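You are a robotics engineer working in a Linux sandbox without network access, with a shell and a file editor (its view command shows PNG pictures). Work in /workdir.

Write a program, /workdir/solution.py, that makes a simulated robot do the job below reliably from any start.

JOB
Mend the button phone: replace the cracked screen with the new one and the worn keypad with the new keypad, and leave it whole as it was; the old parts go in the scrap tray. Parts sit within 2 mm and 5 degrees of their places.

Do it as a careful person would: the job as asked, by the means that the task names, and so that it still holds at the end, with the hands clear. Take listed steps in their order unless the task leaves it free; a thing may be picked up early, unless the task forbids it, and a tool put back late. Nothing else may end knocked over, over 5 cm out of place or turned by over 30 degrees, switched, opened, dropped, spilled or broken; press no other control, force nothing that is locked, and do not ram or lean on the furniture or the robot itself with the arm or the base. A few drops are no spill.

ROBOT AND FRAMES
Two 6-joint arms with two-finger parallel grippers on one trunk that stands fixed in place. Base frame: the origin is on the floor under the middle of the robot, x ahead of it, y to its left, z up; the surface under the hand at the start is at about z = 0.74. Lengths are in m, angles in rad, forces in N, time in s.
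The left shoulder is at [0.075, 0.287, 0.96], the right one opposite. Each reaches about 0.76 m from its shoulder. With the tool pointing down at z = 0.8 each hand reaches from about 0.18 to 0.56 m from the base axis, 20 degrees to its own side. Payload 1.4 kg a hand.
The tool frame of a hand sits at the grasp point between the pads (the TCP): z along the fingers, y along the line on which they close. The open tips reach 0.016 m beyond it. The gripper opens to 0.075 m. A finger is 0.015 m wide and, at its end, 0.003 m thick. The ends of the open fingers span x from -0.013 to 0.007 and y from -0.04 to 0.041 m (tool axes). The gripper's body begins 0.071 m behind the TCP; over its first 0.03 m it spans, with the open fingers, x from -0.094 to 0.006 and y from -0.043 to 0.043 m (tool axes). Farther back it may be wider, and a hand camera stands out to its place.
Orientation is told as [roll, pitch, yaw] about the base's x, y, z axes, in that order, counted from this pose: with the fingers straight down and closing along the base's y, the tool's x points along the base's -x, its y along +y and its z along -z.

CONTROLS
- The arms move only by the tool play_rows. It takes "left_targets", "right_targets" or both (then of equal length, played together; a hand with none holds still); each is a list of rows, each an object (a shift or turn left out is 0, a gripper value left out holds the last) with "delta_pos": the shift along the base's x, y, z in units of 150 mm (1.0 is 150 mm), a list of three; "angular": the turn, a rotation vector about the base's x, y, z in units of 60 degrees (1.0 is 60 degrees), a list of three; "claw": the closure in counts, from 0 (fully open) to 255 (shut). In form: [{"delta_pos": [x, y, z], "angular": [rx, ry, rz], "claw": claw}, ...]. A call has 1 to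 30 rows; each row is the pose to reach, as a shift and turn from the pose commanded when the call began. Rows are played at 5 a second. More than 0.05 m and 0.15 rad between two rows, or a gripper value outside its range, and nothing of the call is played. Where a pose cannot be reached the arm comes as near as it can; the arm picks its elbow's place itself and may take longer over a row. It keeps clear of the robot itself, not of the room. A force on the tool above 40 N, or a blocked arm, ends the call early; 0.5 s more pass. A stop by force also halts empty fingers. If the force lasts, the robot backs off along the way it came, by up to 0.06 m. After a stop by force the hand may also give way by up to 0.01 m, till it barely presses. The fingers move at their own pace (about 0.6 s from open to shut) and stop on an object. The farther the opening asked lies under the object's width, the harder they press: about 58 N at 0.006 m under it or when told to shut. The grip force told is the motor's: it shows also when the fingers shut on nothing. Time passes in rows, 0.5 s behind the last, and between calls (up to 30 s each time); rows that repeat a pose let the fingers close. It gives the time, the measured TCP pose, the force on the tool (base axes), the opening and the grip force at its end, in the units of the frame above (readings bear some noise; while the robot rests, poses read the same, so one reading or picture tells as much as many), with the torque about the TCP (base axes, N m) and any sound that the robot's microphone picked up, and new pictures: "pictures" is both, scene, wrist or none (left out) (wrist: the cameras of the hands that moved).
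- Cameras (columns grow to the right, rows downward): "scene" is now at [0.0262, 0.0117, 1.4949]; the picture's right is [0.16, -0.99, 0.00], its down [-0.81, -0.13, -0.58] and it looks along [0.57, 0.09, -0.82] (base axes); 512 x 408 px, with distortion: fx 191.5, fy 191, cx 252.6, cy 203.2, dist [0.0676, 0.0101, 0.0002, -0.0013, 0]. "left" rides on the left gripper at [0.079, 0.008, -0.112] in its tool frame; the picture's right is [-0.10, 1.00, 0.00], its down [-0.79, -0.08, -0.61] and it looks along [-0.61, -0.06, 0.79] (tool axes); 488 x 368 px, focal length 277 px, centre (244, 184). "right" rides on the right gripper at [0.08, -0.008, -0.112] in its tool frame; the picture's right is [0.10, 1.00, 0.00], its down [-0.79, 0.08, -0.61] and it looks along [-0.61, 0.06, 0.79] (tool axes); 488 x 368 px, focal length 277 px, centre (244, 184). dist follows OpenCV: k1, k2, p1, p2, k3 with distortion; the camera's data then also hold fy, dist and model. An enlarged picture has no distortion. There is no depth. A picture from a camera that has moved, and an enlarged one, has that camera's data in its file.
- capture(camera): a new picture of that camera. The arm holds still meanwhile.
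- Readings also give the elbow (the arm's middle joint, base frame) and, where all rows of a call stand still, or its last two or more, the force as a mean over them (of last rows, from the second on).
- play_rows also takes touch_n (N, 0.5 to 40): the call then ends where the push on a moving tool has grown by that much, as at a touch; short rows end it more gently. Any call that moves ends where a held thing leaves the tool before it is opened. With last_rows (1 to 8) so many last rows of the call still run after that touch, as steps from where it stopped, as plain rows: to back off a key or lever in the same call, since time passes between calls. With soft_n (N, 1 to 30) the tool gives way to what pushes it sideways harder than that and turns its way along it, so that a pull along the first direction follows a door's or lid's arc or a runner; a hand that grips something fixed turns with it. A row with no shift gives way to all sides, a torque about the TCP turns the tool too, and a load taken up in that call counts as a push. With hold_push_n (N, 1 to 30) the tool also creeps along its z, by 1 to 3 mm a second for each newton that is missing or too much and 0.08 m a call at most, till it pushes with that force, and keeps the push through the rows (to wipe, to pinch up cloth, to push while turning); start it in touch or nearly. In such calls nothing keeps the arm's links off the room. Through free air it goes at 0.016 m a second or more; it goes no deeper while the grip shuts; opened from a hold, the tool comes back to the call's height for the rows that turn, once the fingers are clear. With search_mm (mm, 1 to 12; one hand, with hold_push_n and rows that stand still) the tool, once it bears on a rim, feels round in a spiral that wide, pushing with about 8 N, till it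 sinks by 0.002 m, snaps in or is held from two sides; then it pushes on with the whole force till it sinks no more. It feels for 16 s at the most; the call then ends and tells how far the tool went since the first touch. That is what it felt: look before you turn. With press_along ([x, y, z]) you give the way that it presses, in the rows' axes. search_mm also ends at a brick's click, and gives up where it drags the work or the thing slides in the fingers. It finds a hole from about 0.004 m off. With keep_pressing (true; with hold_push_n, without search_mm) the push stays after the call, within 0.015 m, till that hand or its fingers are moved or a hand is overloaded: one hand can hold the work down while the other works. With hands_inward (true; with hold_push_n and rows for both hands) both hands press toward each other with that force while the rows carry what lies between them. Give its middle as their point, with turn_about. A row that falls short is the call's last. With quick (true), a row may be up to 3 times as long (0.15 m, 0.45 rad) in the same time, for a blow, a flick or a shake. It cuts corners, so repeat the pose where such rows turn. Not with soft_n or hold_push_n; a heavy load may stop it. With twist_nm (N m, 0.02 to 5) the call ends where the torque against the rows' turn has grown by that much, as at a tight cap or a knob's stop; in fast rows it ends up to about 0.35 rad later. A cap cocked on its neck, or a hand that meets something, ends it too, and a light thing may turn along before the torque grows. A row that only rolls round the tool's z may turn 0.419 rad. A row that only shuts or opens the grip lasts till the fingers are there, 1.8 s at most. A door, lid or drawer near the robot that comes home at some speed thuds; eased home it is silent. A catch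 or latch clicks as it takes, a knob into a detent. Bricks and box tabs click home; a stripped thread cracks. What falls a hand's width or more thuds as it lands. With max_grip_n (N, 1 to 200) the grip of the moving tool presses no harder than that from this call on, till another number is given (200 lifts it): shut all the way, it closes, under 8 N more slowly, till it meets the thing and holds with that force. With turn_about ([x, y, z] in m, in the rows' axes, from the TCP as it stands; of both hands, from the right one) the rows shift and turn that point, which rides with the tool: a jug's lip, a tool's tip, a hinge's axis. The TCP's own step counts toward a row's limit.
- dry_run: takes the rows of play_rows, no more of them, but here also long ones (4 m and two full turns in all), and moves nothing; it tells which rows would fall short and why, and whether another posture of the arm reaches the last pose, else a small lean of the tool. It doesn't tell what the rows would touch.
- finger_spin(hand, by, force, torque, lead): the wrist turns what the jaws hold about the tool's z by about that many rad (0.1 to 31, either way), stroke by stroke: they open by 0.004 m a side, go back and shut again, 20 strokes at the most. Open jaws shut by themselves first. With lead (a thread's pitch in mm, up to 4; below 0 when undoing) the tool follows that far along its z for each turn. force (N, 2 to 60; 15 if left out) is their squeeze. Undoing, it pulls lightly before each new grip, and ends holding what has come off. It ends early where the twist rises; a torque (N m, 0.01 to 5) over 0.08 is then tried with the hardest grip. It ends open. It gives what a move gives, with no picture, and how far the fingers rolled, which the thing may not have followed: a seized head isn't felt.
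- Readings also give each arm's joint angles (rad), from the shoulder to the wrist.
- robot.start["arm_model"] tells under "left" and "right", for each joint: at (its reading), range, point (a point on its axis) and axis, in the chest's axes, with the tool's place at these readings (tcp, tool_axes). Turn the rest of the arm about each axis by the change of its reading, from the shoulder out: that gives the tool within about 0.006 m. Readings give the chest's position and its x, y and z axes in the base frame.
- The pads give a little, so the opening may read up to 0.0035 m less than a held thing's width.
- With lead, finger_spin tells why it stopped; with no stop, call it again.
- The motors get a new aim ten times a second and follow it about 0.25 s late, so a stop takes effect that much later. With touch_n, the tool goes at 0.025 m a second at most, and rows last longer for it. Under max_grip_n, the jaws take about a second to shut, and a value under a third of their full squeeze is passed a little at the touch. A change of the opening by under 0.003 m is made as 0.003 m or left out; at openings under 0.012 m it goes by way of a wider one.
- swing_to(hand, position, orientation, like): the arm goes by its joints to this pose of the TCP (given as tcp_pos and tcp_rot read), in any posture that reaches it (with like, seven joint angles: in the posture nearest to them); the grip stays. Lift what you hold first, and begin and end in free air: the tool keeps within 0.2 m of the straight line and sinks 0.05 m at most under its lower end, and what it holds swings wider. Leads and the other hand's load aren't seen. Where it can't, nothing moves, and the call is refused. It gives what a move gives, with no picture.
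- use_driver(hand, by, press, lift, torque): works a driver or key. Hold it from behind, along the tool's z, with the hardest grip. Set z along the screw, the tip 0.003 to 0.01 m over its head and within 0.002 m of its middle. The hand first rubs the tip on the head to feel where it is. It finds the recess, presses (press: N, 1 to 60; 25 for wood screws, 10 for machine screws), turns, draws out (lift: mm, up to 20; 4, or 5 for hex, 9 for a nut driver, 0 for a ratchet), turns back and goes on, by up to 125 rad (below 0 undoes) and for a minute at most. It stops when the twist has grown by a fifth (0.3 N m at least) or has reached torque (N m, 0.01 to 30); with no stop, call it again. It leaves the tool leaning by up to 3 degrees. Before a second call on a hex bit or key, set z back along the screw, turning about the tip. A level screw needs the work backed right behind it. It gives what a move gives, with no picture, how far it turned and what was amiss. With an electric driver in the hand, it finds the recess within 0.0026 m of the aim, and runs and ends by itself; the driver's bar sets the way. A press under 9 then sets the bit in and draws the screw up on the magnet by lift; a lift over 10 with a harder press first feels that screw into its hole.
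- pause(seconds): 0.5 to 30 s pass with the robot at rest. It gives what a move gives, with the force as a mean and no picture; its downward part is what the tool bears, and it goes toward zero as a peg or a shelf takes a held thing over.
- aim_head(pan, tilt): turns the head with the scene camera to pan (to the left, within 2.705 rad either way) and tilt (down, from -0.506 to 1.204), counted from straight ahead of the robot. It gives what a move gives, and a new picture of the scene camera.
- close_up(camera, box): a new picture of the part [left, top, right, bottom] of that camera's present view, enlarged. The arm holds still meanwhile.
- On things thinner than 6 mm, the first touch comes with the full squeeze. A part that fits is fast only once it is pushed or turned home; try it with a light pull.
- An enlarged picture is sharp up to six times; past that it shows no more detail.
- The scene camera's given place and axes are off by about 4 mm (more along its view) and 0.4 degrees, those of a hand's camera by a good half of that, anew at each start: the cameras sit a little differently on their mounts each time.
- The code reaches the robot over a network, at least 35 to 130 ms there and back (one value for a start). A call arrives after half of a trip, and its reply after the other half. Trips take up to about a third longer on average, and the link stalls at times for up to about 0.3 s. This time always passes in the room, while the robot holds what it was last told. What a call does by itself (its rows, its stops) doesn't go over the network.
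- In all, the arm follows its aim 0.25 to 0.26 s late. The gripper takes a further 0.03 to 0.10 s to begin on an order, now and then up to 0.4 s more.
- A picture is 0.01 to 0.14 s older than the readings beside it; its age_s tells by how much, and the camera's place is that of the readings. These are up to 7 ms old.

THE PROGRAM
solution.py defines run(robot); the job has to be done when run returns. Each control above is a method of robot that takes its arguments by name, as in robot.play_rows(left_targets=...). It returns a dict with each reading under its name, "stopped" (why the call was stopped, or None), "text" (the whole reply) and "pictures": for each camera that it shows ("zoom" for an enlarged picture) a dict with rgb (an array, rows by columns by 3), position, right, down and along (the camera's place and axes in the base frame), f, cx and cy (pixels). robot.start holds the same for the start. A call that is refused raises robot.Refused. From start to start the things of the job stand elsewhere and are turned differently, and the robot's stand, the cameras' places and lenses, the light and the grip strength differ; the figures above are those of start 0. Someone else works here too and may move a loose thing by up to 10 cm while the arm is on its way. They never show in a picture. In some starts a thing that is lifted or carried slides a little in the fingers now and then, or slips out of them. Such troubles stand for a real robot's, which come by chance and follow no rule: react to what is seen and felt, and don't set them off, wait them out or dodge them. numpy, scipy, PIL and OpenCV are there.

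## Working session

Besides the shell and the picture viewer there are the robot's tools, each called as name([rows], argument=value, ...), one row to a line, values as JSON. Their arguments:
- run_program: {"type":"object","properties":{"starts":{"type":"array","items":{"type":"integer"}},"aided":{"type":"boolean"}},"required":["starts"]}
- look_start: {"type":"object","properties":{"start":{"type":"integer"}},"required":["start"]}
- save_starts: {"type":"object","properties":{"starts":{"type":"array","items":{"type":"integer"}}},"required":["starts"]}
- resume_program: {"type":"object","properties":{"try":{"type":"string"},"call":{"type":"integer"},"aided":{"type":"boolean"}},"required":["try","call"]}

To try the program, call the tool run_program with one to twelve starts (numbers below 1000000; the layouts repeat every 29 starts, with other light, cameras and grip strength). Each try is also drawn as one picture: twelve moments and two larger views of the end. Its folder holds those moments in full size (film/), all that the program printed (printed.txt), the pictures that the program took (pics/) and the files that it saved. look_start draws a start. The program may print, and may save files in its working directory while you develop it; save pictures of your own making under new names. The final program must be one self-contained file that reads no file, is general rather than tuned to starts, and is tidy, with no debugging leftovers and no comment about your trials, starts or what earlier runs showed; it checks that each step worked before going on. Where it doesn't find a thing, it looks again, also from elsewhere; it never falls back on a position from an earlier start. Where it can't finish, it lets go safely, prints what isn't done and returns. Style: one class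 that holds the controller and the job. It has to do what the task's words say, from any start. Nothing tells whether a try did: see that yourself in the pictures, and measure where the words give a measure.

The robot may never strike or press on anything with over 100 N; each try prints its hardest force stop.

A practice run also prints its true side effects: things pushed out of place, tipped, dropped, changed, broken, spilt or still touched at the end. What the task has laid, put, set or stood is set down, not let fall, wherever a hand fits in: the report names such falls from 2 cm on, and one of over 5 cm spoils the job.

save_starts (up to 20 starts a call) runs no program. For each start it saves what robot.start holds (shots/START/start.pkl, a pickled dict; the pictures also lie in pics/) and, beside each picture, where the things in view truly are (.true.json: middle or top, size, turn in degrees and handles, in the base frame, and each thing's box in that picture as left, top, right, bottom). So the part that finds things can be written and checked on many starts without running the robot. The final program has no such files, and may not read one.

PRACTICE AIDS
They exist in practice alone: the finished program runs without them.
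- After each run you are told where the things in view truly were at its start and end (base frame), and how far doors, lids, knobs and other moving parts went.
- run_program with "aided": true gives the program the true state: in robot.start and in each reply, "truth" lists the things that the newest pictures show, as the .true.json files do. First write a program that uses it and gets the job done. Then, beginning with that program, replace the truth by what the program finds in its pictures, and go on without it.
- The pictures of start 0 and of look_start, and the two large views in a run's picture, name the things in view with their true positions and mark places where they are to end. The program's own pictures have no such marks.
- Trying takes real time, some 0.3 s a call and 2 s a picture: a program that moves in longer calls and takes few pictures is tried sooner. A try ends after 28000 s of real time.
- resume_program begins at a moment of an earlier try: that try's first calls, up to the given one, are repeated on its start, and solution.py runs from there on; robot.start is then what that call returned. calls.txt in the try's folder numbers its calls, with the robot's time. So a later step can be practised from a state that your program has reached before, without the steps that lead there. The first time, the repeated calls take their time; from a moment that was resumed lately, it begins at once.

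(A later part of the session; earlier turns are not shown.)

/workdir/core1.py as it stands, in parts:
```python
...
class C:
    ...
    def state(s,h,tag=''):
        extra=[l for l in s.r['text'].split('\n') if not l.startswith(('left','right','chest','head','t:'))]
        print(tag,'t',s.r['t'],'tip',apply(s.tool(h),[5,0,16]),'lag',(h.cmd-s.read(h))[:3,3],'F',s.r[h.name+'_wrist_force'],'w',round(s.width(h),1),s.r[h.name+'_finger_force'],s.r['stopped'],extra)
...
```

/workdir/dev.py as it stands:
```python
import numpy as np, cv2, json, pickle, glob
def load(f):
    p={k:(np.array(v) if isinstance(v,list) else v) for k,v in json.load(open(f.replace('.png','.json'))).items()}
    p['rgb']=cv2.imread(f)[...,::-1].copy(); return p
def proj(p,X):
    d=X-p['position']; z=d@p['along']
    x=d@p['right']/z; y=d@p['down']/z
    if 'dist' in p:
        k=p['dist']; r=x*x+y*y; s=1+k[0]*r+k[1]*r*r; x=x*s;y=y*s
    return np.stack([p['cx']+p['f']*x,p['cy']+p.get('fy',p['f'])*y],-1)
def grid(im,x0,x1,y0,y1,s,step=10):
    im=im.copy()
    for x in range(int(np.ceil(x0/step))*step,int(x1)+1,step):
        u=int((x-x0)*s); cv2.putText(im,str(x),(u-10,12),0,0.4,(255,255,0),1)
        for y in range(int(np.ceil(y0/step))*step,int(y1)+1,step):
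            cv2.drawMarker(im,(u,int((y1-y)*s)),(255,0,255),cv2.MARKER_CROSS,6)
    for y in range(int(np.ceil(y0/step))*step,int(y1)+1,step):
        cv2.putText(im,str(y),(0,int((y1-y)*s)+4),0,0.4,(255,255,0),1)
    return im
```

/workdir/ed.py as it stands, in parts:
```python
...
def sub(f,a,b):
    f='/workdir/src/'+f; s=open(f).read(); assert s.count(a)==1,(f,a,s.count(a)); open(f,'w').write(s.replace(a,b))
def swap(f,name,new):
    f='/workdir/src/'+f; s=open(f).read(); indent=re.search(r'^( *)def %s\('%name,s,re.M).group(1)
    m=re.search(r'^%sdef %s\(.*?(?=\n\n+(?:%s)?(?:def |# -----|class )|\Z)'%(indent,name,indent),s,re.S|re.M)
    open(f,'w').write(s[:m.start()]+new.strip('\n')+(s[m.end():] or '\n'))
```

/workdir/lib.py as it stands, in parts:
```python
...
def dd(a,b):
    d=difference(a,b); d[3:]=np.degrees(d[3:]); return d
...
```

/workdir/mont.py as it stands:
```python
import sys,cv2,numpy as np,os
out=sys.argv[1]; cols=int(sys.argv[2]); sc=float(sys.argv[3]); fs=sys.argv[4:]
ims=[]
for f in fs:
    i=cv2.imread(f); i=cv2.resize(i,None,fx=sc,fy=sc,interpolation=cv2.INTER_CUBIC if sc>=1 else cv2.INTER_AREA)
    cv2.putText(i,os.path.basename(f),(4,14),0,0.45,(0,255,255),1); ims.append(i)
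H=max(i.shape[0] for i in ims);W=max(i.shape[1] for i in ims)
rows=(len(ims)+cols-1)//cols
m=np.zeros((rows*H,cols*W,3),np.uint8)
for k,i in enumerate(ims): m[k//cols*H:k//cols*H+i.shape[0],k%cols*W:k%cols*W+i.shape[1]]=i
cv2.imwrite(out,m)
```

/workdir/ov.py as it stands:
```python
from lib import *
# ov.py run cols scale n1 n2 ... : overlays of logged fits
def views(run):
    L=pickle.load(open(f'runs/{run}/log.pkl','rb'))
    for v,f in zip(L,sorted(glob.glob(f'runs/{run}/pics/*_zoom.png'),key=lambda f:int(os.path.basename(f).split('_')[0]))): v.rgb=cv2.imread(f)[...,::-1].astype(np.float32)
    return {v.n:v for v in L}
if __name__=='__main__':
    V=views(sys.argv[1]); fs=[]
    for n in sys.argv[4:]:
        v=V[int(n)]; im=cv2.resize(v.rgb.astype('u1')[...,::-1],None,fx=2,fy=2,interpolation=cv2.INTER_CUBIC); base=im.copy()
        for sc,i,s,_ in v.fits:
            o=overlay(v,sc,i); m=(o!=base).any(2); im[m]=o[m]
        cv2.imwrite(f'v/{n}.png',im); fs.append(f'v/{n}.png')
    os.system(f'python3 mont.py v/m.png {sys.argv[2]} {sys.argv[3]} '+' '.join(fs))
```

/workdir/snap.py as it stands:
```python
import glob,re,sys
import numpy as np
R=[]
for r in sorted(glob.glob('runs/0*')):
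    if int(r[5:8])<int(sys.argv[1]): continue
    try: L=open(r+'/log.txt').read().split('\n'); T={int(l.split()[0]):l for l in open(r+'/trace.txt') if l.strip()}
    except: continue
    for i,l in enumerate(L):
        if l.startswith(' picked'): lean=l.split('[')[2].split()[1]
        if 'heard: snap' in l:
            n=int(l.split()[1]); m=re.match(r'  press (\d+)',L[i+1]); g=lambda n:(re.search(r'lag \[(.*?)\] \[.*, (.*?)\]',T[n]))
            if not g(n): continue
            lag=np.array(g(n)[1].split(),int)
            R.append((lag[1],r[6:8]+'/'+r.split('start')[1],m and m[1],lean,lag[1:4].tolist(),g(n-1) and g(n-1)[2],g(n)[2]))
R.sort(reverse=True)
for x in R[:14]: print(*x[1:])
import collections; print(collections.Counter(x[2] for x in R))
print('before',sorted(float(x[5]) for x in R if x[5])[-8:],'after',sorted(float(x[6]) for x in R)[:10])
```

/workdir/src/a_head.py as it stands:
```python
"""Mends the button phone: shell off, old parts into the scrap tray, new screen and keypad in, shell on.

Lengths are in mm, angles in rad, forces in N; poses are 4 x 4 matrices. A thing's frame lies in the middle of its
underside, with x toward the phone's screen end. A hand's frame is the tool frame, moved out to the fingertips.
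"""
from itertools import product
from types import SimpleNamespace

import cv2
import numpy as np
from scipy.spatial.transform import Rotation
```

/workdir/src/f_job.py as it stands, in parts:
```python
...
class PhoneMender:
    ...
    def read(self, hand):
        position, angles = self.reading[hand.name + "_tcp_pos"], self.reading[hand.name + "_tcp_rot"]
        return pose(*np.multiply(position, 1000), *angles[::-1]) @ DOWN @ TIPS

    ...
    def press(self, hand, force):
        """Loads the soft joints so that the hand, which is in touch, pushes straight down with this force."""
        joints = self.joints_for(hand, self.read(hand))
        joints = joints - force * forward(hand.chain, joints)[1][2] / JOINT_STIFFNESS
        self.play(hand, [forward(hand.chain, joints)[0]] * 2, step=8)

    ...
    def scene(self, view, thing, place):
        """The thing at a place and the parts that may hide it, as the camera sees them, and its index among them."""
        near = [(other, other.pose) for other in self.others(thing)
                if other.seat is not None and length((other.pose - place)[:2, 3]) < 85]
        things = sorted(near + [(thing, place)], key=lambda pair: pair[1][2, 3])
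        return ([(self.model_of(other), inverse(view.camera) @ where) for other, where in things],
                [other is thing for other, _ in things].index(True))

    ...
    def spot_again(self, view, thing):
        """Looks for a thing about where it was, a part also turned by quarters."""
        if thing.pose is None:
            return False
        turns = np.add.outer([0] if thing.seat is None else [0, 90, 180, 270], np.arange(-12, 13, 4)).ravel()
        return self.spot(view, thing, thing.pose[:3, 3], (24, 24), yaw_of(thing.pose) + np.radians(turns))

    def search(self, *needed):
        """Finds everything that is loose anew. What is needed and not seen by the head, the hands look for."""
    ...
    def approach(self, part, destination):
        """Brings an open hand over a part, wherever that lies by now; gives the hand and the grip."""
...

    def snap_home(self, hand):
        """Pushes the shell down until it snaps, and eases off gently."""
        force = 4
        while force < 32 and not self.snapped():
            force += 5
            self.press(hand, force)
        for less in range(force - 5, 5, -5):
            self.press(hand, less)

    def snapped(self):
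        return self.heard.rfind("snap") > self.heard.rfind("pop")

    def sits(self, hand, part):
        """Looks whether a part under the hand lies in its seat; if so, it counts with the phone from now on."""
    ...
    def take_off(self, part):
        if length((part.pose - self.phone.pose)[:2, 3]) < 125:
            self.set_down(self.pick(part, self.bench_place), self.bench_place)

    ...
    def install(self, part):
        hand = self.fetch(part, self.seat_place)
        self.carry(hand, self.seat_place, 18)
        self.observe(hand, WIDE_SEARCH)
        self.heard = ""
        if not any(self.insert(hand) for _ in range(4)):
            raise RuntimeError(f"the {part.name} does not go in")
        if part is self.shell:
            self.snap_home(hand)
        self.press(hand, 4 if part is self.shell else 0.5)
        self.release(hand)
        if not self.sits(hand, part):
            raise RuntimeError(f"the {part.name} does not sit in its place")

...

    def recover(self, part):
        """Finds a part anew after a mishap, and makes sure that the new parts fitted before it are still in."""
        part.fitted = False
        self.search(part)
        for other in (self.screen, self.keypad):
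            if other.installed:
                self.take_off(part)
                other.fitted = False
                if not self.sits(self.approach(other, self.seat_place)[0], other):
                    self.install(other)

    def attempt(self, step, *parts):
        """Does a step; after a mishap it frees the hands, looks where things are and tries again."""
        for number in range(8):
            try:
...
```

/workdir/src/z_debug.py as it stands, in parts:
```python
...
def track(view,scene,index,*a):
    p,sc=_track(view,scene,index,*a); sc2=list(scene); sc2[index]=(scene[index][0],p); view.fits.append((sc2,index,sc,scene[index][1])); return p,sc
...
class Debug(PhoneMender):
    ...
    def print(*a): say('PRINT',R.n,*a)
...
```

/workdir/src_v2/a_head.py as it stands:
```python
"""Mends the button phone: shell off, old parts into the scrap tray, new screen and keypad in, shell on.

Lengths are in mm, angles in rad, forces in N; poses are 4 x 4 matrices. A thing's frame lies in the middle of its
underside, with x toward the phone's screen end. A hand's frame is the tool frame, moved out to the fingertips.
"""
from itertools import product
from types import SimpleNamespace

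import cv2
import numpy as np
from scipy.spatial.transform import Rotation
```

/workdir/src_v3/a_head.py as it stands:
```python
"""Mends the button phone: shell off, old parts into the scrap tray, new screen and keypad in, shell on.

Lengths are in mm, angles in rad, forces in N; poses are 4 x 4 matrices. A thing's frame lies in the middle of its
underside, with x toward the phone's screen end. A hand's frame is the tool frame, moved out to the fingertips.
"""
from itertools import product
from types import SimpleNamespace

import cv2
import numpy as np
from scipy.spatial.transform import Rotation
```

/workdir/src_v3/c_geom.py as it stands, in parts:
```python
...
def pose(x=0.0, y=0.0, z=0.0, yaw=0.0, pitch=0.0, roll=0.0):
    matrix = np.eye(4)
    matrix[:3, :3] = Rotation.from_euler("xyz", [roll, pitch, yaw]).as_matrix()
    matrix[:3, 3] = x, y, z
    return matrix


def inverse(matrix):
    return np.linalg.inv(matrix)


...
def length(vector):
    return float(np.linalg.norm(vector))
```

```bash
cd /workdir; cat lib.py; cat t22.py; cat ed.py; python3 snap.py 30; grep -n "GRIP\|sight .* phone" runs/034_start69/log.txt | head -20 | cut -c1-150
```

```text
import glob,json,pickle,time,sys,os
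exec(''.join(open(f).read() for f in sorted(glob.glob('/workdir/src/[a-y]_*.py'))))
from dev import load
np.set_printoptions(precision=2,suppress=True,linewidth=200)
def dd(a,b):
    d=difference(a,b); d[3:]=np.degrees(d[3:]); return d
def truth(n):
    T={}
    for f in glob.glob(f'/workdir/shots/{n%29}/pics/*.true.json'):
        for t in json.load(open(f))['things']:
            if 'centre' in t: T[t['name']]=pose(t['centre'][0]*1000,t['centre'][1]*1000,t['foot_top_z'][0]*1000,np.radians(t['yaw']+90))
    return T
def overlay(view,scene,index):
    im=cv2.resize(view.rgb.astype('u1')[...,::-1],None,fx=2,fy=2,interpolation=cv2.INTER_CUBIC)
    e=visible_edges(view,scene,index)
    if len(e.points):
        px=project(view,apply(scene[index][1],e.points)); t,ok=match_edges(view,e,scene[index][1],2); ok&=np.linalg.norm(t-px,axis=1)<1.2
        for p,o in zip(px,ok): cv2.circle(im,tuple(np.round(p*2+.5).astype(int)),1,(0,255,0) if o else (0,0,255),-1)
    return im
def tilt_of(m): return float(np.arccos(np.clip(m[2,2],-1,1)))
from lib import *
from ov import views
import re
st=pickle.load(open('shots/0/start.pkl','rb')); R=[]
for r in sorted(glob.glob('runs/03[24]*'))[::2]+['runs/032_start48']:
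    V=views(r[5:]); ns=[int(m) for m in re.findall(r'spot o(\d+) scrap tray',open(r+'/log.txt').read())]
    for n in ns[:2]:
        ov=stitched([V[n-1],V[n]],AREA_CENTRE,np.add(AREA_SPAN,50)); m=PhoneMender(SimpleNamespace(start=st)); row=[]
        for patch in (None,1):
            m.tray.models=[TRAY if patch else TRAY[:2]]
            s,p=m.best_match(ov,m.tray,AREA_CENTRE,AREA_SPAN,np.radians(np.arange(-90,90,6)),LEVEL)
            if not patch: p0=p
            row+=[s,length((p-p0)[:2,3])]
        R.append(row)
R=np.array(R); print(R.min(0),R.mean(0),R.max(0),sep='\n')
import re
def sub(f,a,b):
    f='/workdir/src/'+f; s=open(f).read(); assert s.count(a)==1,(f,a,s.count(a)); open(f,'w').write(s.replace(a,b))
def swap(f,name,new):
    f='/workdir/src/'+f; s=open(f).read(); indent=re.search(r'^( *)def %s\('%name,s,re.M).group(1)
    m=re.search(r'^%sdef %s\(.*?(?=\n\n+(?:%s)?(?:def |# -----|class )|\Z)'%(indent,name,indent),s,re.S|re.M)
    open(f,'w').write(s[:m.start()]+new.strip('\n')+(s[m.end():] or '\n'))
32/49 24 -14.2 [138, 71, 36] 17.9 22.7
33/58 24 -13.7 [136, 76, 9] 18.2 24.2
32/44 24 -11.0 [136, 73, 24] 29.9 25.0
35/76 24 -14.1 [134, 80, 35] 18.8 22.5
33/52 19 -28.7 [120, 70, 152] 13.5 18.4
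32/43 19 -28.4 [120, 69, 160] 12.3 17.6
34/69 19 -28.0 [119, 71, 153] 13.1 18.2
34/68 19 -28.6 [119, 74, 175] 12.6 17.0
35/81 19 -28.1 [118, 75, 152] 12.1 16.7
35/72 19 -28.1 [117, 76, 156] 12.8 15.5
32/41 19 -21.3 [117, 61, 95] 14.7 17.0
33/59 19 -14.5 [113, 50, 27] 13.7 18.9
33/53 19 -13.9 [113, 55, 37] 13.0 18.4
35/70 19 -21.4 [112, 71, 85] 12.4 18.3
Counter({'19': 33, '24': 4, None: 4})
before [14.7, 15.0, 15.1, 17.0, 17.9, 18.2, 18.8, 29.9] after [-0.7, 0.9, 1.4, 5.5, 15.5, 16.6, 16.7, 16.7, 16.8, 17.0]
6:GRIP 8 front shell [520.3  24.3 766.0   0.0   0.0   0.2] left [0.0, 0.48, 0.0] z 4.7 open 18 cost 0.5 0s
7:  sight 11 phone 0.97 [-1.2 -9.6  2.5 -2.6 -0.3  2.1]
9:  sight 14 phone 0.97 [ 0.6 -1.3  1.9 -0.6 -0.1 -0.3]
10:GRIP 14 front shell [520.3  24.3 766.0   0.0   0.0   0.2] left [0.0, 0.48, 0.0] z 4.7 open 18 cost 0.5 0s
12:  sight 17 phone 0.98 [-0.1  0.1 -0.8 -0.1  0.1 -0.2]
14:  sight 26 phone 0.96 [0.9 1.9 0.0 0.1 0.0 0.3]
16:  sight 33 phone 0.96 [-0.5 -1.1 -0.0 -0.0 -0.1 -0.1]
27:GRIP 48 cracked screen [546.3  24.3 766.0   0.0   0.0   0.2] left [0.0, 0.54, 0.0] z 4.4 open 18 cost 0.6 0s
28:  sight 51 phone 0.92 [-0.7 -0.8  0.6 -0.1  0.1 -0.3]
29:GRIP 51 cracked screen [546.3  24.3 766.0   0.0   0.0   0.2] left [0.0, 0.54, 0.0] z 4.4 open 18 cost 0.6 0s
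31:  sight 53 phone 0.93 [-0.1  0.3 -0.6  0.2 -0.0  0.0]
33:  sight 58 phone 0.92 [ 0.9  1.0  0.5 -0.1  0.1  0.2]
35:  sight 67 phone 0.92 [-0.0 -0.2  0.3  0.0 -0.1 -0.0]
37:  sight 76 phone 0.92 [ 0.1 -0.4  0.1 -0.0  0.0  0.0]
39:  sight 85 phone 0.92 [-0.6 -0.1  0.3  0.1 -0.1 -0.0]
41:  sight 98 phone 0.91 [ 0.5  0.7 -0.3 -0.1  0.0  0.0]
43:  sight 102 phone 0.91 [-0.0  0.3 -0.2  0.0 -0.0 -0.0]
45:  sight 111 phone 0.92 [ 0.5  0.4 -0.1 -0.1  0.0  0.0]
53:GRIP 119 cracked screen [548.3  24.2 765.8  -0.2   0.8  -0.1] left [3.0, 0.66, 0.0] z 5.0 open 5 cost 2.1 1s
54:  sight 122 phone 0.72 0.72 0.72 0.70 [-4.3  0.3  1.0  1.7  1.1 -0.4]
```

```bash
cd /workdir; cat ov.py; cat > t23.py <<'E'
from lib import *
from ov import views
import re
st=pickle.load(open('shots/0/start.pkl','rb'))
class M(PhoneMender):
    def best_match(s,*a):
        b=super().best_match(*a); s.sc.append(round(b[0],2)); return b
for r in sorted(glob.glob('runs/03[245]*'))[::2]:
    V=views(r[5:]); txt=open(r+'/log.txt').read(); out=[]
    for name in ('cracked screen','worn keypad'):
        n=int(re.search(r'GRIP \d+ %s.*\n  sight (\d+) phone'%name,txt)[1]); v=V[n]
        m=M(SimpleNamespace(start=st)); m.sc=[]
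        for t in m.things: t.pose,t.face,t.fitted=v.state[t.name]; t.fitted=False
        part=next(t for t in m.things if t.name==name); p0=part.pose; c0=v.camera
        placed,score=track(v,*m.scene(v,m.phone,m.phone.pose),6,0.04,0.8); v.camera=m.phone.pose@inverse(placed)
        ok=m.spot_again(v,part)
        out.append('%.2f %s %s %s f%d %s'%(score,dd(c0@placed,m.phone.pose)[:3],ok,m.sc,part.face,dd(part.pose,p0)[:3]))
    print(r[5:],*out,sep=' | ')
E
python3 t23.py
```

```text
from lib import *
# ov.py run cols scale n1 n2 ... : overlays of logged fits
def views(run):
    L=pickle.load(open(f'runs/{run}/log.pkl','rb'))
    for v,f in zip(L,sorted(glob.glob(f'runs/{run}/pics/*_zoom.png'),key=lambda f:int(os.path.basename(f).split('_')[0]))): v.rgb=cv2.imread(f)[...,::-1].astype(np.float32)
    return {v.n:v for v in L}
if __name__=='__main__':
    V=views(sys.argv[1]); fs=[]
    for n in sys.argv[4:]:
        v=V[int(n)]; im=cv2.resize(v.rgb.astype('u1')[...,::-1],None,fx=2,fy=2,interpolation=cv2.INTER_CUBIC); base=im.copy()
        for sc,i,s,_ in v.fits:
            o=overlay(v,sc,i); m=(o!=base).any(2); im[m]=o[m]
        cv2.imwrite(f'v/{n}.png',im); fs.append(f'v/{n}.png')
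    os.system(f'python3 mont.py v/m.png {sys.argv[2]} {sys.argv[3]} '+' '.join(fs))
032_start41 | 0.91 [ 0.47  0.   -0.11] True [1.71] f0 [-0.95  0.    0.45] | 0.99 [-0.05  0.01  0.11] True [1.72] f0 [-0.23  0.01  0.01]
032_start43 | 0.94 [ 0.39 -0.01 -0.13] True [1.75] f0 [-1.04  0.03  0.41] | 0.99 [ 0.03 -0.   -0.02] True [1.74] f0 [-0.11  0.01  0.08]
032_start45 | 0.88 [ 0.27 -0.   -0.03] True [1.74] f0 [-0.96 -0.07  0.37] | 0.97 [ 0.02 -0.   -0.02] True [1.7] f0 [-0.05 -0.01  0.02]
032_start47 | 0.91 [ 0.34  0.   -0.15] True [1.69] f0 [-1.07 -0.07  0.38] | 0.97 [ 0.07  0.   -0.04] True [1.68] f0 [-0.36 -0.01  0.25]
032_start49 | 0.94 [ 0.24  0.01 -0.29] True [1.71] f0 [-0.95 -0.1   0.49] | 0.97 [ 0.1  -0.01 -0.08] True [1.71] f0 [-0.42  0.01  0.32]
034_start54 | 0.97 [0.02 0.07 0.15] True [1.76] f0 [-0.8  -0.18  0.44] | 0.99 [ 0.04 -0.   -0.01] True [1.73] f0 [-0.15 -0.11  0.1 ]
034_start61 | 0.97 [ 0.38  0.01 -0.17] True [1.73] f0 [-0.99 -0.11  0.36] | 0.92 [ 0.07  0.01 -0.07] True [1.68] f0 [-0.27  0.03  0.28]
034_start63 | 0.96 [ 0.51  0.05 -0.18] True [1.7] f0 [-1.6  -0.24  0.69] | 0.91 [ 0.07  0.01 -0.08] True [1.66] f0 [-0.4 -0.   0.4]
034_start65 | 0.94 [0.06 0.01 0.03] True [1.75] f0 [-1.03 -0.02  0.52] | 0.98 [ 0.08 -0.   -0.05] True [1.69] f0 [-0.39  0.02  0.27]
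034_start68 | 0.99 [ 0.6  -0.12 -0.28] True [1.74] f0 [-1.31  0.22  0.64] | 0.98 [ 0.04  0.   -0.03] True [1.74] f0 [-0.15  0.02  0.12]
035_start70 | 0.89 [ 0.51 -0.01 -0.15] True [1.74] f0 [-1.27  0.05  0.56] | 0.98 [ 0.05 -0.   -0.05] True [1.74] f0 [-0.27  0.01  0.27]
035_start76 | 0.91 [ 0.37 -0.03 -0.18] True [1.7] f0 [-1.09  0.    0.4 ] | 0.98 [ 0.09 -0.   -0.06] True [1.71] f0 [-0.26  0.    0.2 ]
035_start81 | 1.00 [ 0.74 -0.07 -0.26] True [1.72] f0 [-1.54  0.15  0.69] | 0.96 [-0.07  0.02  0.04] True [1.73] f0 [-0.25  0.27  0.17]
035_start86 | 0.96 [ 0.05  0.01 -0.07] True [1.77] f0 [-0.26 -0.05  0.29] | 0.98 [ 0.02 -0.01 -0.02] True [1.72] f0 [ 0.02 -0.02  0.02]
```

```bash
cd /workdir; cat > e1.py <<'E'
from ed import *
sub('a_head.py','from itertools import product','from contextlib import suppress\nfrom itertools import product')
swap('f_job.py','snap_home','''
    def snap_home(self, hand):
        """Pushes the shell down until it snaps, and eases off gently. A stop as blocked is no mishap in this."""
        for force in (9, 14, 19, 21, 23, 26, 30, 14, 9, 4):
            if hand.load and (force < 15 or not self.snapped()):
                with suppress(RuntimeError):
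                    self.press(hand, force)
''')
sub('f_job.py','''            self.snap_home(hand)
        self.press(hand, 4 if part is self.shell else 0.5)
''','''            self.snap_home(hand)
        else:
            self.press(hand, 0.5)
''')
swap('f_job.py','recover','''
    def recover(self, part):
        """Finds a part anew after a mishap, and makes sure that the new parts fitted before it are still in."""
        part.fitted = False
        self.search(part)
        for other in self.parts:
            other.fitted = False
        earlier = [other for other in self.parts if other.installed]
        if earlier:
            self.take_off(part)
        strays = [other for other in earlier if not self.sits(self.approach(other, self.seat_place)[0], other)]
        for stray in sorted(strays, key=lambda other: -other.pose[2, 3]):
            self.install(stray)
''')
E
python3 e1.py; n=$(grep -n "out of reach" runs/035_start78/log.txt | head -1 | cut -d: -f1); sed -n "$((n-22)),$((n+25))p" runs/035_start78/log.txt | cut -c1-200
```

```text
GRIP 133 new screen [ 616.6 -292.0  754.0    0.6   -0.3    4.6] right [0.0, 0.48, 0.0] z 4.1 open 18 cost 0.5 0s
  settle [-0.9  1.4  1.5  0.1  0.3  0.2] 0 [-0.9  1.4  1.5  0.1  0.3  0.2]
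  sight 135 new screen 1.00 [-0.3 -0.2 -0.0 -0.1  0.0 -0.1]
  settle [ 0.4 -0.3  3.3  0.2  0.0 -0.1] 1 [-0.3  0.2  0.3  0.4 -0.1  0.0]
  sight 138 new screen 0.99 [ 0.2 -1.5  0.3  0.1 -0.1 -0.1]
  settle [-0.5  1.7  0.0  0.3 -0.0  0.1] 8 [-0.3 -0.7 -0.5 -0.2 -0.2  0.2]
  sight 147 new screen 0.99 [-0.0 -1.2  0.2 -0.0 -0.1 -0.2]
  settle [-0.3  0.5 -0.7 -0.2 -0.2  0.4] 8 [-2.2  0.3 -2.7 -0.3  0.2 -0.2]
  sight 156 new screen 0.99 [ 0.2  0.5 -0.1 -0.0  0.1 -0.0]
  settle [-2.4 -0.2 -2.6 -0.2  0.2 -0.2] 1 [ 0.4 -0.0  0.2 -0.3 -0.2  0.1]
  sight 158 new screen 0.99 [-0.1  0.3 -0.2  0.0  0.0  0.1]
  sight 162 new screen 0.98 0.80 [ 0.1 -0.1  0.2 -0.3 -0.0  0.0]
 picked 162 w 40.0 corner [-1.6  0.1  1.7] [  0.0 -27.8   0.0]
PRINT drop 0.41
PRINT 167 Mishap: the new screen slipped out of the fingers
  spot o172 scrap tray True [1.88] [ 0.0  0.0  0.0  0.0  0.0 -0.0] 
  spot o172 parts mat True [1.9] [ 0.1 -0.0  0.0  0.0  0.0 -0.0] 
  spot o172 cracked screen True [1.67] [ 0.0  0.0 -0.0  0.0 -0.0 -0.0] 
  spot o172 new screen True [0.75, 1.32, 0.9, 1.3] [ 17.7 -10.1 -41.6  35.4  42.3  72.1] 
  spot o172 worn keypad False [0.64, 0.83, 0.0, 0.0]  
  spot o172 new keypad True [1.69] [-0.0  0.0 -0.0  0.2 -0.1 -0.0] 
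  spot o172 front shell True [1.82] [-0.0  0.0  0.0  0.0 -0.1 -0.0] 
PRINT 172 Mishap: the new screen is out of reach
  spot o175 scrap tray True [1.88] [0.2 0.0 0.0 0.0 0.0 0.0] 
  spot o175 parts mat True [1.9] [-0.0  0.0  0.0  0.0  0.0  0.0] 
  spot o175 cracked screen True [1.66] [ 0.0 -0.0  0.0  0.0 -0.0  0.0] 
  spot o175 new screen True [1.63] [-15.4   8.5 -11.1 -39.7 -37.4 -72.2] 
  spot o175 worn keypad False [0.69, 0.83, 0.0, 0.0]  
  spot o175 new keypad True [1.69] [ 0.0  0.0  0.0  0.0 -0.2  0.1] 
  spot o175 front shell True [1.82] [0.0 0.0 0.0 0.2 0.0 0.0] 
GRIP 175 new screen [ 589.0 -227.1  741.8    0.1    6.8    0.1] right [0.0, 0.54, 0.0] z 4.4 open 18 cost 0.6 0s
  spot 178 new screen True [1.89] [-2.4  1.8 -0.5  0.4 -6.8  0.8] 
GRIP 178 new screen [ 586.6 -225.3  741.3    0.4   -0.1    1.0] right [0.0, 0.42, 0.0] z 3.7 open 18 cost 0.5 0s
  settle [-0.5 -0.9  1.7 -0.3  0.0 -0.2] 0 [-0.5 -0.9  1.7 -0.3  0.0 -0.2]
  sight 180 new screen 1.00 [ 0.1  0.6  0.1  0.1 -0.1  0.2]
  settle [-0.1 -0.6  4.6 -0.1  0.2 -0.2] 8 [ 0.2 -0.5  4.6 -0.2 -0.4  0.1]
  sight 190 new screen 1.00 [-0.5 -0.5 -0.4 -0.1  0.1 -0.1]
  settle [ 0.7 -0.0  5.1 -0.1 -0.4  0.1] 8 [ 1.4 -0.2  4.9 -0.1 -0.5  0.0]
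  sight 199 new screen 0.99 [ 0.2 -0.1 -0.2  0.0  0.0 -0.1]
  settle [ 1.2 -0.0  5.1 -0.1 -0.5  0.1] 8 [ 1.9 -0.0  5.4 -0.1 -0.6  0.1]
  sight 208 new screen 1.00 [ 0.1 -0.0  0.3  0.0  0.0  0.0]
  settle [ 1.7  0.0  5.1 -0.1 -0.6  0.0] 8 [ 2.3 -0.9  4.6  0.5 -3.5  0.1]
  sight 217 new screen 1.00 [ 0.2 -1.0 -0.7  0.2 -0.0  0.0]
  settle [-0.3  2.5  1.3  0.8  0.2  0.2] 8 [ 0.6  1.1  0.1 -0.8 -0.7 -0.1]
  sight 230 new screen 0.69 [-4.2  6.5  4.5  0.0  1.7  2.7]
  settle [ 4.7 -5.5 -4.3 -0.8 -2.4 -2.8] 5 [-0.6  0.3 -0.3 -0.1 -0.5  0.0]
  sight 236 new screen 1.00 [ 5.4  4.2 -3.1 -0.2 -1.7 -0.4]
  settle [-5.9 -3.9  2.7  0.1  1.2  0.5] 4 [-0.2 -0.4 -0.1  1.4 -0.6 -0.0]
```

```bash
cd /workdir; cat > t24.py <<'E'
from lib import *
N=[]
for f in sorted(glob.glob('runs/03[5-9]*/nu.pkl')):
    for d in pickle.load(open(f,'rb')): d['run']=f[5:-7]; N.append(d)
print(len(N))
W=np.array([1,1,1,30,30,30])
R=[]
for d in N:
    if d['by']!='settle': continue
    step=np.linalg.lstsq(W[:,None]*d['J'][:,2:],W*d['e'],rcond=None)[0]
    dq=d['q1']-d['q']; after=d['e']-d['J']@dq
    R.append(np.r_[d['q'][2],length(d['e'][:3]),length(after[:3]),1000*step,1000*dq,1000*(d['c']-d['q']),1000*(d['c']-d['q1']),1000*(d['c0']-d['q'])])
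R=np.array(R); pickle.dump(R,open('/tmp/R.pkl','wb'))
for lo,hi in ((0,.8),(.8,1),(1,1.2),(1.2,1.4),(1.4,1.7),(1.7,3)):
    r=R[(R[:,0]>lo)&(R[:,0]<=hi)]
    if len(r): print(lo,hi,len(r),'before',np.median(r[:,1]).round(2),'after',np.percentile(r[:,2],[50,75,90,97]),'worse by >1mm',(r[:,2]>r[:,1]+1).mean().round(3),'j1,j2 moved',(np.abs(r[:,7:9])>0.7).mean(0))
for j in range(4):
    print('joint',j+3)
    for lo,hi in((0,1),(1,2),(2,4),(4,8),(8,16),(16,99)):
        r=R[(np.abs(R[:,3+j])>lo)&(np.abs(R[:,3+j])<=hi)]; s=np.sign(r[:,3+j])
        if len(r): print('  ',lo,hi,len(r),'moved-step',np.percentile(s*(r[:,9+j]-r[:,3+j]),[5,25,50,75,95]),'lag after',np.percentile(s*r[:,21+j],[5,25,50,75,95]))
E
python3 t24.py
```

```text
1192
0.8 1 10 before 1.33 after [1.   1.4  1.57 2.19] worse by >1mm 0.0 j1,j2 moved [0.4 0.5]
1 1.2 252 before 1.65 after [1.31 1.97 2.66 3.68] worse by >1mm 0.079 j1,j2 moved [0.44 0.49]
1.2 1.4 635 before 1.4 after [1.24 1.84 2.88 5.18] worse by >1mm 0.041 j1,j2 moved [0.45 0.45]
1.4 1.7 105 before 1.36 after [1.01 1.45 2.14 2.55] worse by >1mm 0.029 j1,j2 moved [0.49 0.43]
1.7 3 80 before 1.44 after [1.09 1.73 2.   2.57] worse by >1mm 0.0 j1,j2 moved [0.44 0.33]
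joint 3
   0 1 139 moved-step [-5.67 -1.71 -0.16  1.47  6.66] lag after [-6.83 -1.72  1.12  3.62  6.46]
   1 2 146 moved-step [-3.7  -1.88 -0.93  2.25 10.81] lag after [-4.96  2.24  4.29  6.46  8.95]
   2 4 274 moved-step [-5.25 -3.17 -1.53  2.06  7.21] lag after [-1.78  2.78  5.25  7.62 11.57]
   4 8 274 moved-step [-7.6  -5.43 -3.31  0.29  6.74] lag after [-1.62  4.44  6.54  9.51 15.25]
   8 16 165 moved-step [-12.04  -8.21  -4.28   0.9    7.82] lag after [-3.01  3.79  7.46 10.36 16.4 ]
   16 99 84 moved-step [-17.72 -13.18  -6.44  -1.52   4.25] lag after [-1.7   3.87  9.45 14.54 25.49]
joint 4
   0 1 113 moved-step [-9.81 -3.2  -0.56  2.    7.38] lag after [-6.05 -2.28  0.5   3.73  8.29]
   1 2 128 moved-step [-5.75 -2.39 -0.89  2.38  8.69] lag after [-4.01  0.89  2.8   5.45  9.23]
   2 4 208 moved-step [-5.35 -3.22 -1.28  2.68  8.85] lag after [-4.71  0.68  3.52  6.62 12.03]
   4 8 297 moved-step [-7.85 -5.36 -2.97  1.41  9.07] lag after [-2.27  2.24  5.48  9.56 15.18]
   8 16 200 moved-step [-11.81  -8.38  -5.28   0.06   6.56] lag after [-1.87  3.62  7.75 11.62 17.88]
   16 99 136 moved-step [-22.24 -13.74  -8.44  -2.19   3.26] lag after [-3.13  4.53  8.02 15.27 28.56]
joint 5
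   0 1 258 moved-step [-3.06 -1.1  -0.48  0.16  2.73] lag after [-6.29 -2.51  1.33  3.67  7.12]
   1 2 225 moved-step [-2.58 -1.7  -0.9   0.29  2.86] lag after [0.13 2.   3.11 4.3  7.15]
   2 4 308 moved-step [-4.19 -2.94 -1.84  0.21  3.02] lag after [0.04 2.09 3.89 5.7  9.42]
   4 8 248 moved-step [-6.47 -4.73 -3.63 -1.35  2.09] lag after [ 0.87  3.77  5.68  7.95 17.26]
   8 16 43 moved-step [-10.33  -6.98  -5.26  -3.22  -0.98] lag after [ 1.63  3.63  5.36  7.56 24.47]
joint 6
   0 1 460 moved-step [-2.19 -0.89 -0.23  0.56  2.36] lag after [-3.85 -1.52  0.51  3.03  5.56]
   1 2 320 moved-step [-2.38 -1.5  -0.67  0.84  3.83] lag after [-0.19  1.68  2.85  4.09  6.9 ]
   2 4 251 moved-step [-3.64 -2.44 -1.24  1.51  3.8 ] lag after [-0.72  1.6   3.33  4.69  7.55]
   4 8 49 moved-step [-4.68 -3.2  -0.7   1.08  2.57] lag after [-1.09  1.26  3.26  4.94  6.33]
   8 16 2 moved-step [-3.03 -3.   -2.96 -2.92 -2.89] lag after [2.34 2.35 2.36 2.38 2.39]
```

```bash
cd /workdir; cat > t25.py <<'E'
from lib import *
np.set_printoptions(precision=1,floatmode='fixed',sign=' ')
N=pickle.load(open('runs/%s/nu.pkl'%sys.argv[1],'rb'))
W=np.array([1,1,1,30,30,30]); last=-9
f=lambda a:' '.join('%5.1f'%x for x in a)
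for d in N[int(sys.argv[2]):int(sys.argv[3])]:
    if d['n']>last+2: q0=d['q']; print('--',d['hand'],d['q'],d['load'])
    last=d['n']
    step=np.linalg.lstsq(W[:,None]*d['J'][:,2:],W*d['e'],rcond=None)[0]
    print(d['n'],d['by'][0],'e',f(d['e'][:3]),'| step',f(1000*step),'| c',f(1000*(d['c']-q0)),'| q1',f(1000*(d['q1']-q0)))
E
python3 t25.py 035_start72 0 60
```

```text
-- left [ 0.6  0.9  1.2  0.5  1.8  0.6] None
18 s e  -0.9  -0.3  -3.1 | step  13.7 -16.7  -4.8  -4.5 | c  -0.0  -0.0  12.0 -12.5  -5.3  -8.2 | q1   0.5  -0.1   5.8 -12.2  -0.5  -1.3
19 s e  -1.5   0.5  -2.3 | step   8.2  -5.0  -2.6  -2.9 | c   0.5  -0.1  17.8 -16.5  -7.2 -10.2 | q1  -0.1  -0.7  15.9 -14.8  -3.2  -0.7
20 s e   0.8  -0.8   0.4 | step  -0.6  -3.7  -1.8  -4.0 | c  -0.1  -0.7  17.4 -19.1  -8.5 -13.0 | q1  -0.2  -0.7  15.1 -14.4  -4.1  -2.7
21 s e   0.7  -0.7   0.2 | step   0.2  -4.0  -1.2  -2.1 | c  -0.2  -0.7  17.5 -21.9  -9.3 -14.4 | q1  -0.4  -0.9  14.7 -13.9  -4.2  -2.9
22 s e   0.6  -0.8   0.0 | step   1.0  -5.0  -1.9  -1.9 | c  -0.4  -0.9  18.2 -25.4 -10.6 -15.8 | q1  -0.9  -0.8  15.7 -15.5  -6.1 -14.0
23 s e   0.6  -1.1   0.3 | step  -0.3  -2.9  -1.3   9.0 | c  -0.9  -0.8  18.0 -27.5 -11.6  -5.7 | q1  -2.7   0.4  15.7 -21.3  -7.1  -8.1
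24 s e  -0.9  -0.9   0.5 | step  -3.4   6.2  -5.8   2.6 | c  -2.7   0.4  10.9 -16.1 -15.7  -3.9 | q1  -1.6  -0.2  15.8 -22.1  -9.1  -9.1
-- left [ 0.6  0.5  2.2  0.0  1.8  0.6] front shell
44 l e   0.0   0.0   1.5 | step -13.9  24.7   0.3   1.3 | c  -0.0  -0.0 -12.1  18.1   2.3   2.9 | q1  -0.2   0.2  -0.4   0.6   0.8   1.7
-- left [ 0.6  1.0  1.1  0.5  1.8  0.5] None
53 s e   0.1   2.0  -5.0 | step  22.7 -26.3   8.7  -3.4 | c   0.0   0.0  26.8 -29.2   9.8  -7.5 | q1   1.1   1.0  21.8 -23.8   2.2  -2.8
-- left [ 0.6  1.0  1.2  0.5  1.8  0.5] None
56 s e   1.1   0.0  -2.5 | step  14.1 -22.9   3.3  -0.8 | c  -0.0  -0.0  12.3 -18.6   5.5   1.0 | q1   1.0   0.6   8.8 -13.3   1.7   1.4
57 s e   1.0   0.5  -0.6 | step   4.5  -9.0   4.8  -1.7 | c   1.0   0.6  15.5 -24.9   8.9  -1.8 | q1   3.1   0.6   9.5 -16.2   8.2   1.5
58 s e   0.7   0.7  -0.7 | step   4.4  -7.0   4.8  -1.0 | c   3.1   0.6  18.5 -29.8  13.5  -2.5 | q1   4.4  -0.1  12.3 -18.4   7.8   0.8
59 s e   1.3   1.2  -0.4 | step   3.9  -7.3   9.1  -0.1 | c   4.4  -0.1  21.3 -34.9  19.9  -2.6 | q1   4.3   0.2  11.0 -19.5  12.4   0.0
60 s e   0.3   0.8  -0.8 | step   4.3  -5.3   4.3   0.9 | c   4.3   0.2  24.3 -38.6  22.9  -2.0 | q1   5.0  -0.2  13.9 -29.9  17.4   1.4
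61 s e  -1.3   1.3  -1.2 | step   2.8   3.6   1.5  -0.1 | c   5.0  -0.2  26.2 -26.6  23.9  -2.1 | q1   4.6  -0.1  23.6 -25.8  18.4   0.3
62 s e   2.1  -1.5   2.4 | step  -7.5   0.2  -0.8   0.6 | c   4.6  -0.1  15.9 -26.5  23.4  -1.7 | q1   4.7  -0.1  26.9 -32.3  19.1   1.1
63 s e   1.6  -1.3   2.9 | step -10.8   6.6  -1.3  -0.0 | c   4.7  -0.1   8.4 -21.8  16.2  -1.7 | q1   4.2   1.1   4.2 -18.3  16.8   1.0
65 s e  -2.2  -0.3  -2.6 | step   8.0  -3.0  -7.9   0.9 | c   4.2   1.1  14.0 -24.0   9.3  -1.1 | q1   3.7   0.5   7.5 -22.5  12.0  -2.4
66 s e  -2.0   0.1  -2.1 | step   5.9   0.1  -4.8   3.9 | c   3.7   0.5  18.1 -23.9   5.9   2.4 | q1   4.5   0.5  13.3 -23.0  13.0  -0.1
-- left [ 0.4  1.0  1.3  0.5  1.5  0.5] None
87 s e   2.0   1.1  -1.6 | step   8.1 -16.4   9.5   0.9 | c   0.0  -0.0   8.1 -12.3   8.8   1.2 | q1  -0.1   0.6  18.0 -20.4   3.9   1.1
88 s e   2.9  -0.1   2.8 | step -11.3   5.5   5.4  -0.3 | c  -0.1   0.6   0.2  -8.4  12.6   1.0 | q1  -2.1   2.2   9.8 -12.0   2.2  -0.3
89 s e   2.1  -0.7   1.7 | step  -5.9  -0.4   1.0   0.3 | c  -2.1   2.2  -3.9  -8.8  13.4   1.2 | q1  -4.1   0.4   1.3  -9.2   9.1   2.4
90 s e  -1.3  -1.6  -1.4 | step   7.3  -8.4 -11.6  -2.6 | c  -4.1   0.4   8.9 -15.9  -1.0  -1.4 | q1  -2.4   1.1  12.5 -19.8   3.7   0.1
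-- left [ 0.4  1.0  1.3  0.5  1.5  0.5] None
93 s e   2.8  -1.7  -0.9 | step   9.2 -25.5  -1.6   5.8 | c  -0.0  -0.0   8.8 -18.7  -3.1  10.8 | q1  -1.2  -0.1  -1.4  -2.7  -0.4   6.8
94 s e   1.4  -1.5  -1.7 | step  11.4 -23.9  -4.7  -1.3 | c  -1.2  -0.1  16.8 -35.4  -6.4   3.8 | q1  -1.6   0.3   8.7 -25.1  -1.6   6.3
95 s e  -0.3  -0.8  -0.0 | step   0.7  -1.0  -4.8  -0.8 | c  -1.6   0.3  17.3 -36.1  -9.7   3.3 | q1  -2.2   0.4   8.1 -24.5  -2.7   4.0
96 s e  -0.4  -1.0  -0.1 | step   1.3  -1.7  -5.4   1.3 | c  -2.2   0.4  18.2 -37.3 -13.5   6.9 | q1  -1.2   0.4   8.1 -24.5  -2.2   5.0
98 s e  -0.2  -1.0  -0.7 | step   4.6  -7.3  -4.9   1.8 | c  -1.2   0.4  21.4 -42.3 -17.0   8.2 | q1  -1.4  -1.8  12.8 -29.7  -3.2   4.3
99 s e  -0.2  -1.0  -0.9 | step   5.1  -7.7  -4.6   2.7 | c  -1.4  -1.8  24.9 -47.7 -20.2  10.1 | q1  -1.2  -1.9  12.4 -29.3  -3.2   4.5
100 s e  -0.2  -0.9  -1.0 | step   5.5  -8.1  -4.2   2.6 | c  -1.2  -1.9  28.7 -53.4 -23.1  12.0 | q1  -3.0  -5.8  21.9 -39.4  -6.7   6.2
101 s e  -0.3  -1.1  -1.0 | step   5.9  -9.0  -5.7   0.9 | c  -3.0  -5.8  32.8 -59.7 -27.1  12.6 | q1  -2.7  -6.1  22.4 -39.6  -6.6   6.5
102 s e  -0.2  -1.0  -1.0 | step   5.8  -9.2  -5.0   0.7 | c  -2.7  -6.1  36.9 -66.2 -30.6  13.1 | q1  -3.3  -6.2  20.4 -37.6 -11.3   6.4
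103 s e  -0.1  -0.4  -1.6 | step   8.2 -11.7  -2.1   0.5 | c  -3.3  -6.2  42.7 -70.8 -32.0  13.4 | q1  -3.0  -6.0  21.0 -38.3 -11.1   6.7
104 s e  -0.0  -0.3  -1.4 | step   7.2 -10.4  -1.4   0.4 | c  -3.0  -6.0  47.7 -70.6 -33.0  13.7 | q1  -2.8 -13.2  37.4 -55.5 -11.1   6.4
105 s e   0.2  -0.3  -1.5 | step   7.6 -11.4  -0.4   1.9 | c  -2.8 -13.2  53.0 -78.6 -33.3  15.0 | q1  -3.7 -16.1  42.9 -61.2 -12.4   7.0
107 s e  -0.1  -1.1  -1.2 | step   7.0 -10.8  -4.9   1.9 | c  -3.7 -16.1  57.9 -86.2 -36.7  16.4 | q1  -3.2 -16.0  43.1 -61.5 -12.2   7.5
108 s e  -0.0  -0.9  -1.1 | step   6.3  -9.9  -3.8   1.7 | c  -3.2 -16.0  62.3 -93.2 -39.4  17.5 | q1  -5.3 -18.6  49.1 -68.1 -18.0   8.4
109 s e  -0.0  -0.9  -1.3 | step   7.4 -11.6  -4.0   0.4 | c  -5.3 -18.6  67.5 -101.3 -42.1  17.8 | q1  -5.5 -19.0  49.3 -68.0 -18.1   8.3
110 s e  -0.0  -1.0  -1.4 | step   8.1 -12.7  -4.4   0.6 | c  -5.5 -19.0  73.2 -101.9 -45.2  18.3 | q1  -5.5 -21.9  56.1 -75.4 -18.6   7.6
111 s e   0.0  -1.0  -1.5 | step   8.2 -13.0  -3.9   1.7 | c  -5.5 -21.9  78.9 -109.4 -46.3  19.5 | q1  -5.5 -21.9  56.1 -75.4 -18.6   7.6
112 s e   0.0  -1.0  -1.5 | step   8.2 -13.0  -3.9   1.7 | c  -5.5 -21.9  84.7 -109.4 -46.3  20.7 | q1  -7.5 -28.8  74.4 -94.9 -23.9  10.6
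114 s e   1.1  -1.1  -1.4 | step   9.2 -18.4  -2.4   3.1 | c  -1.5   3.5   2.8 -16.7 -13.0   7.5 | q1  -1.8   2.7  -5.0  -8.9  -9.1   4.0
116 s e  -0.6  -0.3  -2.2 | step  10.7 -13.5  -2.3   0.6 | c  -1.8   2.7  10.3 -26.2 -14.6   7.9 | q1  -3.3   0.1   7.5 -24.2  -9.8   5.5
117 s e  -0.7  -0.9  -0.9 | step   4.8  -5.6  -5.8  -1.1 | c  -3.3   0.1  13.6 -30.1 -18.6   2.8 | q1  -3.3   0.1   7.5 -24.2  -9.8   5.5
118 s e  -0.7  -0.9  -0.9 | step   4.8  -5.6  -5.8  -1.1 | c  -3.3   0.1  17.0 -34.1 -22.7   2.1 | q1  -4.0  -1.3  11.2 -28.2 -12.3   2.9
119 s e  -0.6  -0.9  -0.8 | step   4.5  -5.4  -5.3   1.5 | c  -4.0  -1.3  20.2 -37.9 -26.4   6.0 | q1  -4.9  -1.8  12.3 -29.3 -15.0   4.2
120 s e  -0.6  -0.9  -1.0 | step   5.0  -6.2  -5.4  -0.0 | c  -4.9  -1.8  23.7 -42.2 -30.2   6.0 | q1  -4.9  -1.8  12.3 -29.3 -15.0   4.2
121 s e  -0.6  -0.9  -1.0 | step   5.0  -6.2  -5.4  -0.0 | c  -4.9  -1.8  27.2 -46.5 -33.9   6.0 | q1  -3.8  -1.7  11.5 -28.7 -15.3   3.4
122 s e  -0.4  -0.3  -1.1 | step   5.0  -5.7  -1.6   1.1 | c  -3.8  -1.7  30.7 -50.5 -35.0   6.8 | q1  -2.5  -0.4   9.6 -28.0 -14.8   4.6
123 s e  -0.4   0.4  -1.0 | step   3.6  -2.6   1.6   0.2 | c  -2.5  -0.4  33.2 -52.3 -11.6   6.9 | q1  -4.4  -7.9  26.8 -44.8 -13.5   3.2
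-- left [ 0.1  0.9  1.4  0.4  1.5  0.0] cracked screen
140 l e   0.0   0.0   1.5 | step  -7.6  11.1  -0.0  -0.2 | c   0.0  -0.0  -8.4   9.7  -0.6  -1.3 | q1  -0.0  -0.2  -0.1   0.3  -0.0  -0.0
-- left [ 0.6  0.9  1.2  0.7  1.7  0.6] None
149 s e   1.3  -1.9  -0.7 | step   4.8 -14.2  -4.3   2.3 | c  -0.0  -0.0   5.8 -15.7  -5.0   7.7 | q1  -1.7  -1.4   6.3 -16.3  -6.0  -0.1
-- left [ 0.6  0.9  1.2  0.7  1.7  0.6] None
152 s e  -1.2   1.2  -6.0 | step  25.5 -27.0   1.7  -1.2 | c  -0.0  -0.0  25.1 -24.9   5.6  -2.8 | q1   0.6  -0.4  11.4 -13.6   1.5  -1.0
153 s e  -0.9   1.0  -3.6 | step  15.2 -14.7   1.8   0.1 | c   0.6  -0.4  35.7 -35.2   6.8  -2.8 | q1   0.7  -0.1  19.4 -18.2   1.6  -0.1
154 s e   0.4   0.2  -1.4 | step   6.7  -9.7   2.0  -0.8 | c   0.7  -0.1  40.4 -41.9   8.2  -3.3 | q1   0.2  -0.5  27.7 -25.6   2.2  -0.5
155 s e   0.9  -0.6   0.4 | step  -0.8  -3.1  -0.1  -0.7 | c   0.2  -0.5  39.8 -44.1   8.2  -3.8 | q1  -0.2   0.2  43.1 -43.8   1.0  -1.3
156 s e   1.6  -1.1   4.3 | step -18.0  17.1   0.0   0.0 | c  -0.2   0.2  27.2 -31.1   8.2  -3.7 | q1  -0.2   0.1  39.1 -39.7   1.0  -1.3
157 s e   1.3  -0.9   3.3 | step -13.7  12.6   0.0   0.0 | c  -0.2   0.1  17.6 -22.3   8.2  -3.7 | q1  -0.9  -2.6  32.5 -33.3   2.2  -0.6
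159 s e  -0.1  -0.5   0.7 | step  -3.2   3.5  -2.7  -2.0 | c  -0.9  -2.6  15.4 -19.9  -1.6  -5.1 | q1  -0.2  -2.3  19.8 -19.4   0.7  -1.5
160 s e  -0.3   0.4  -2.1 | step   8.9  -9.8   0.8  -0.9 | c  -0.2  -2.3  28.4 -27.1  -1.0  -5.7 | q1   0.0  -2.7  31.5 -26.1   0.1  -3.1
```

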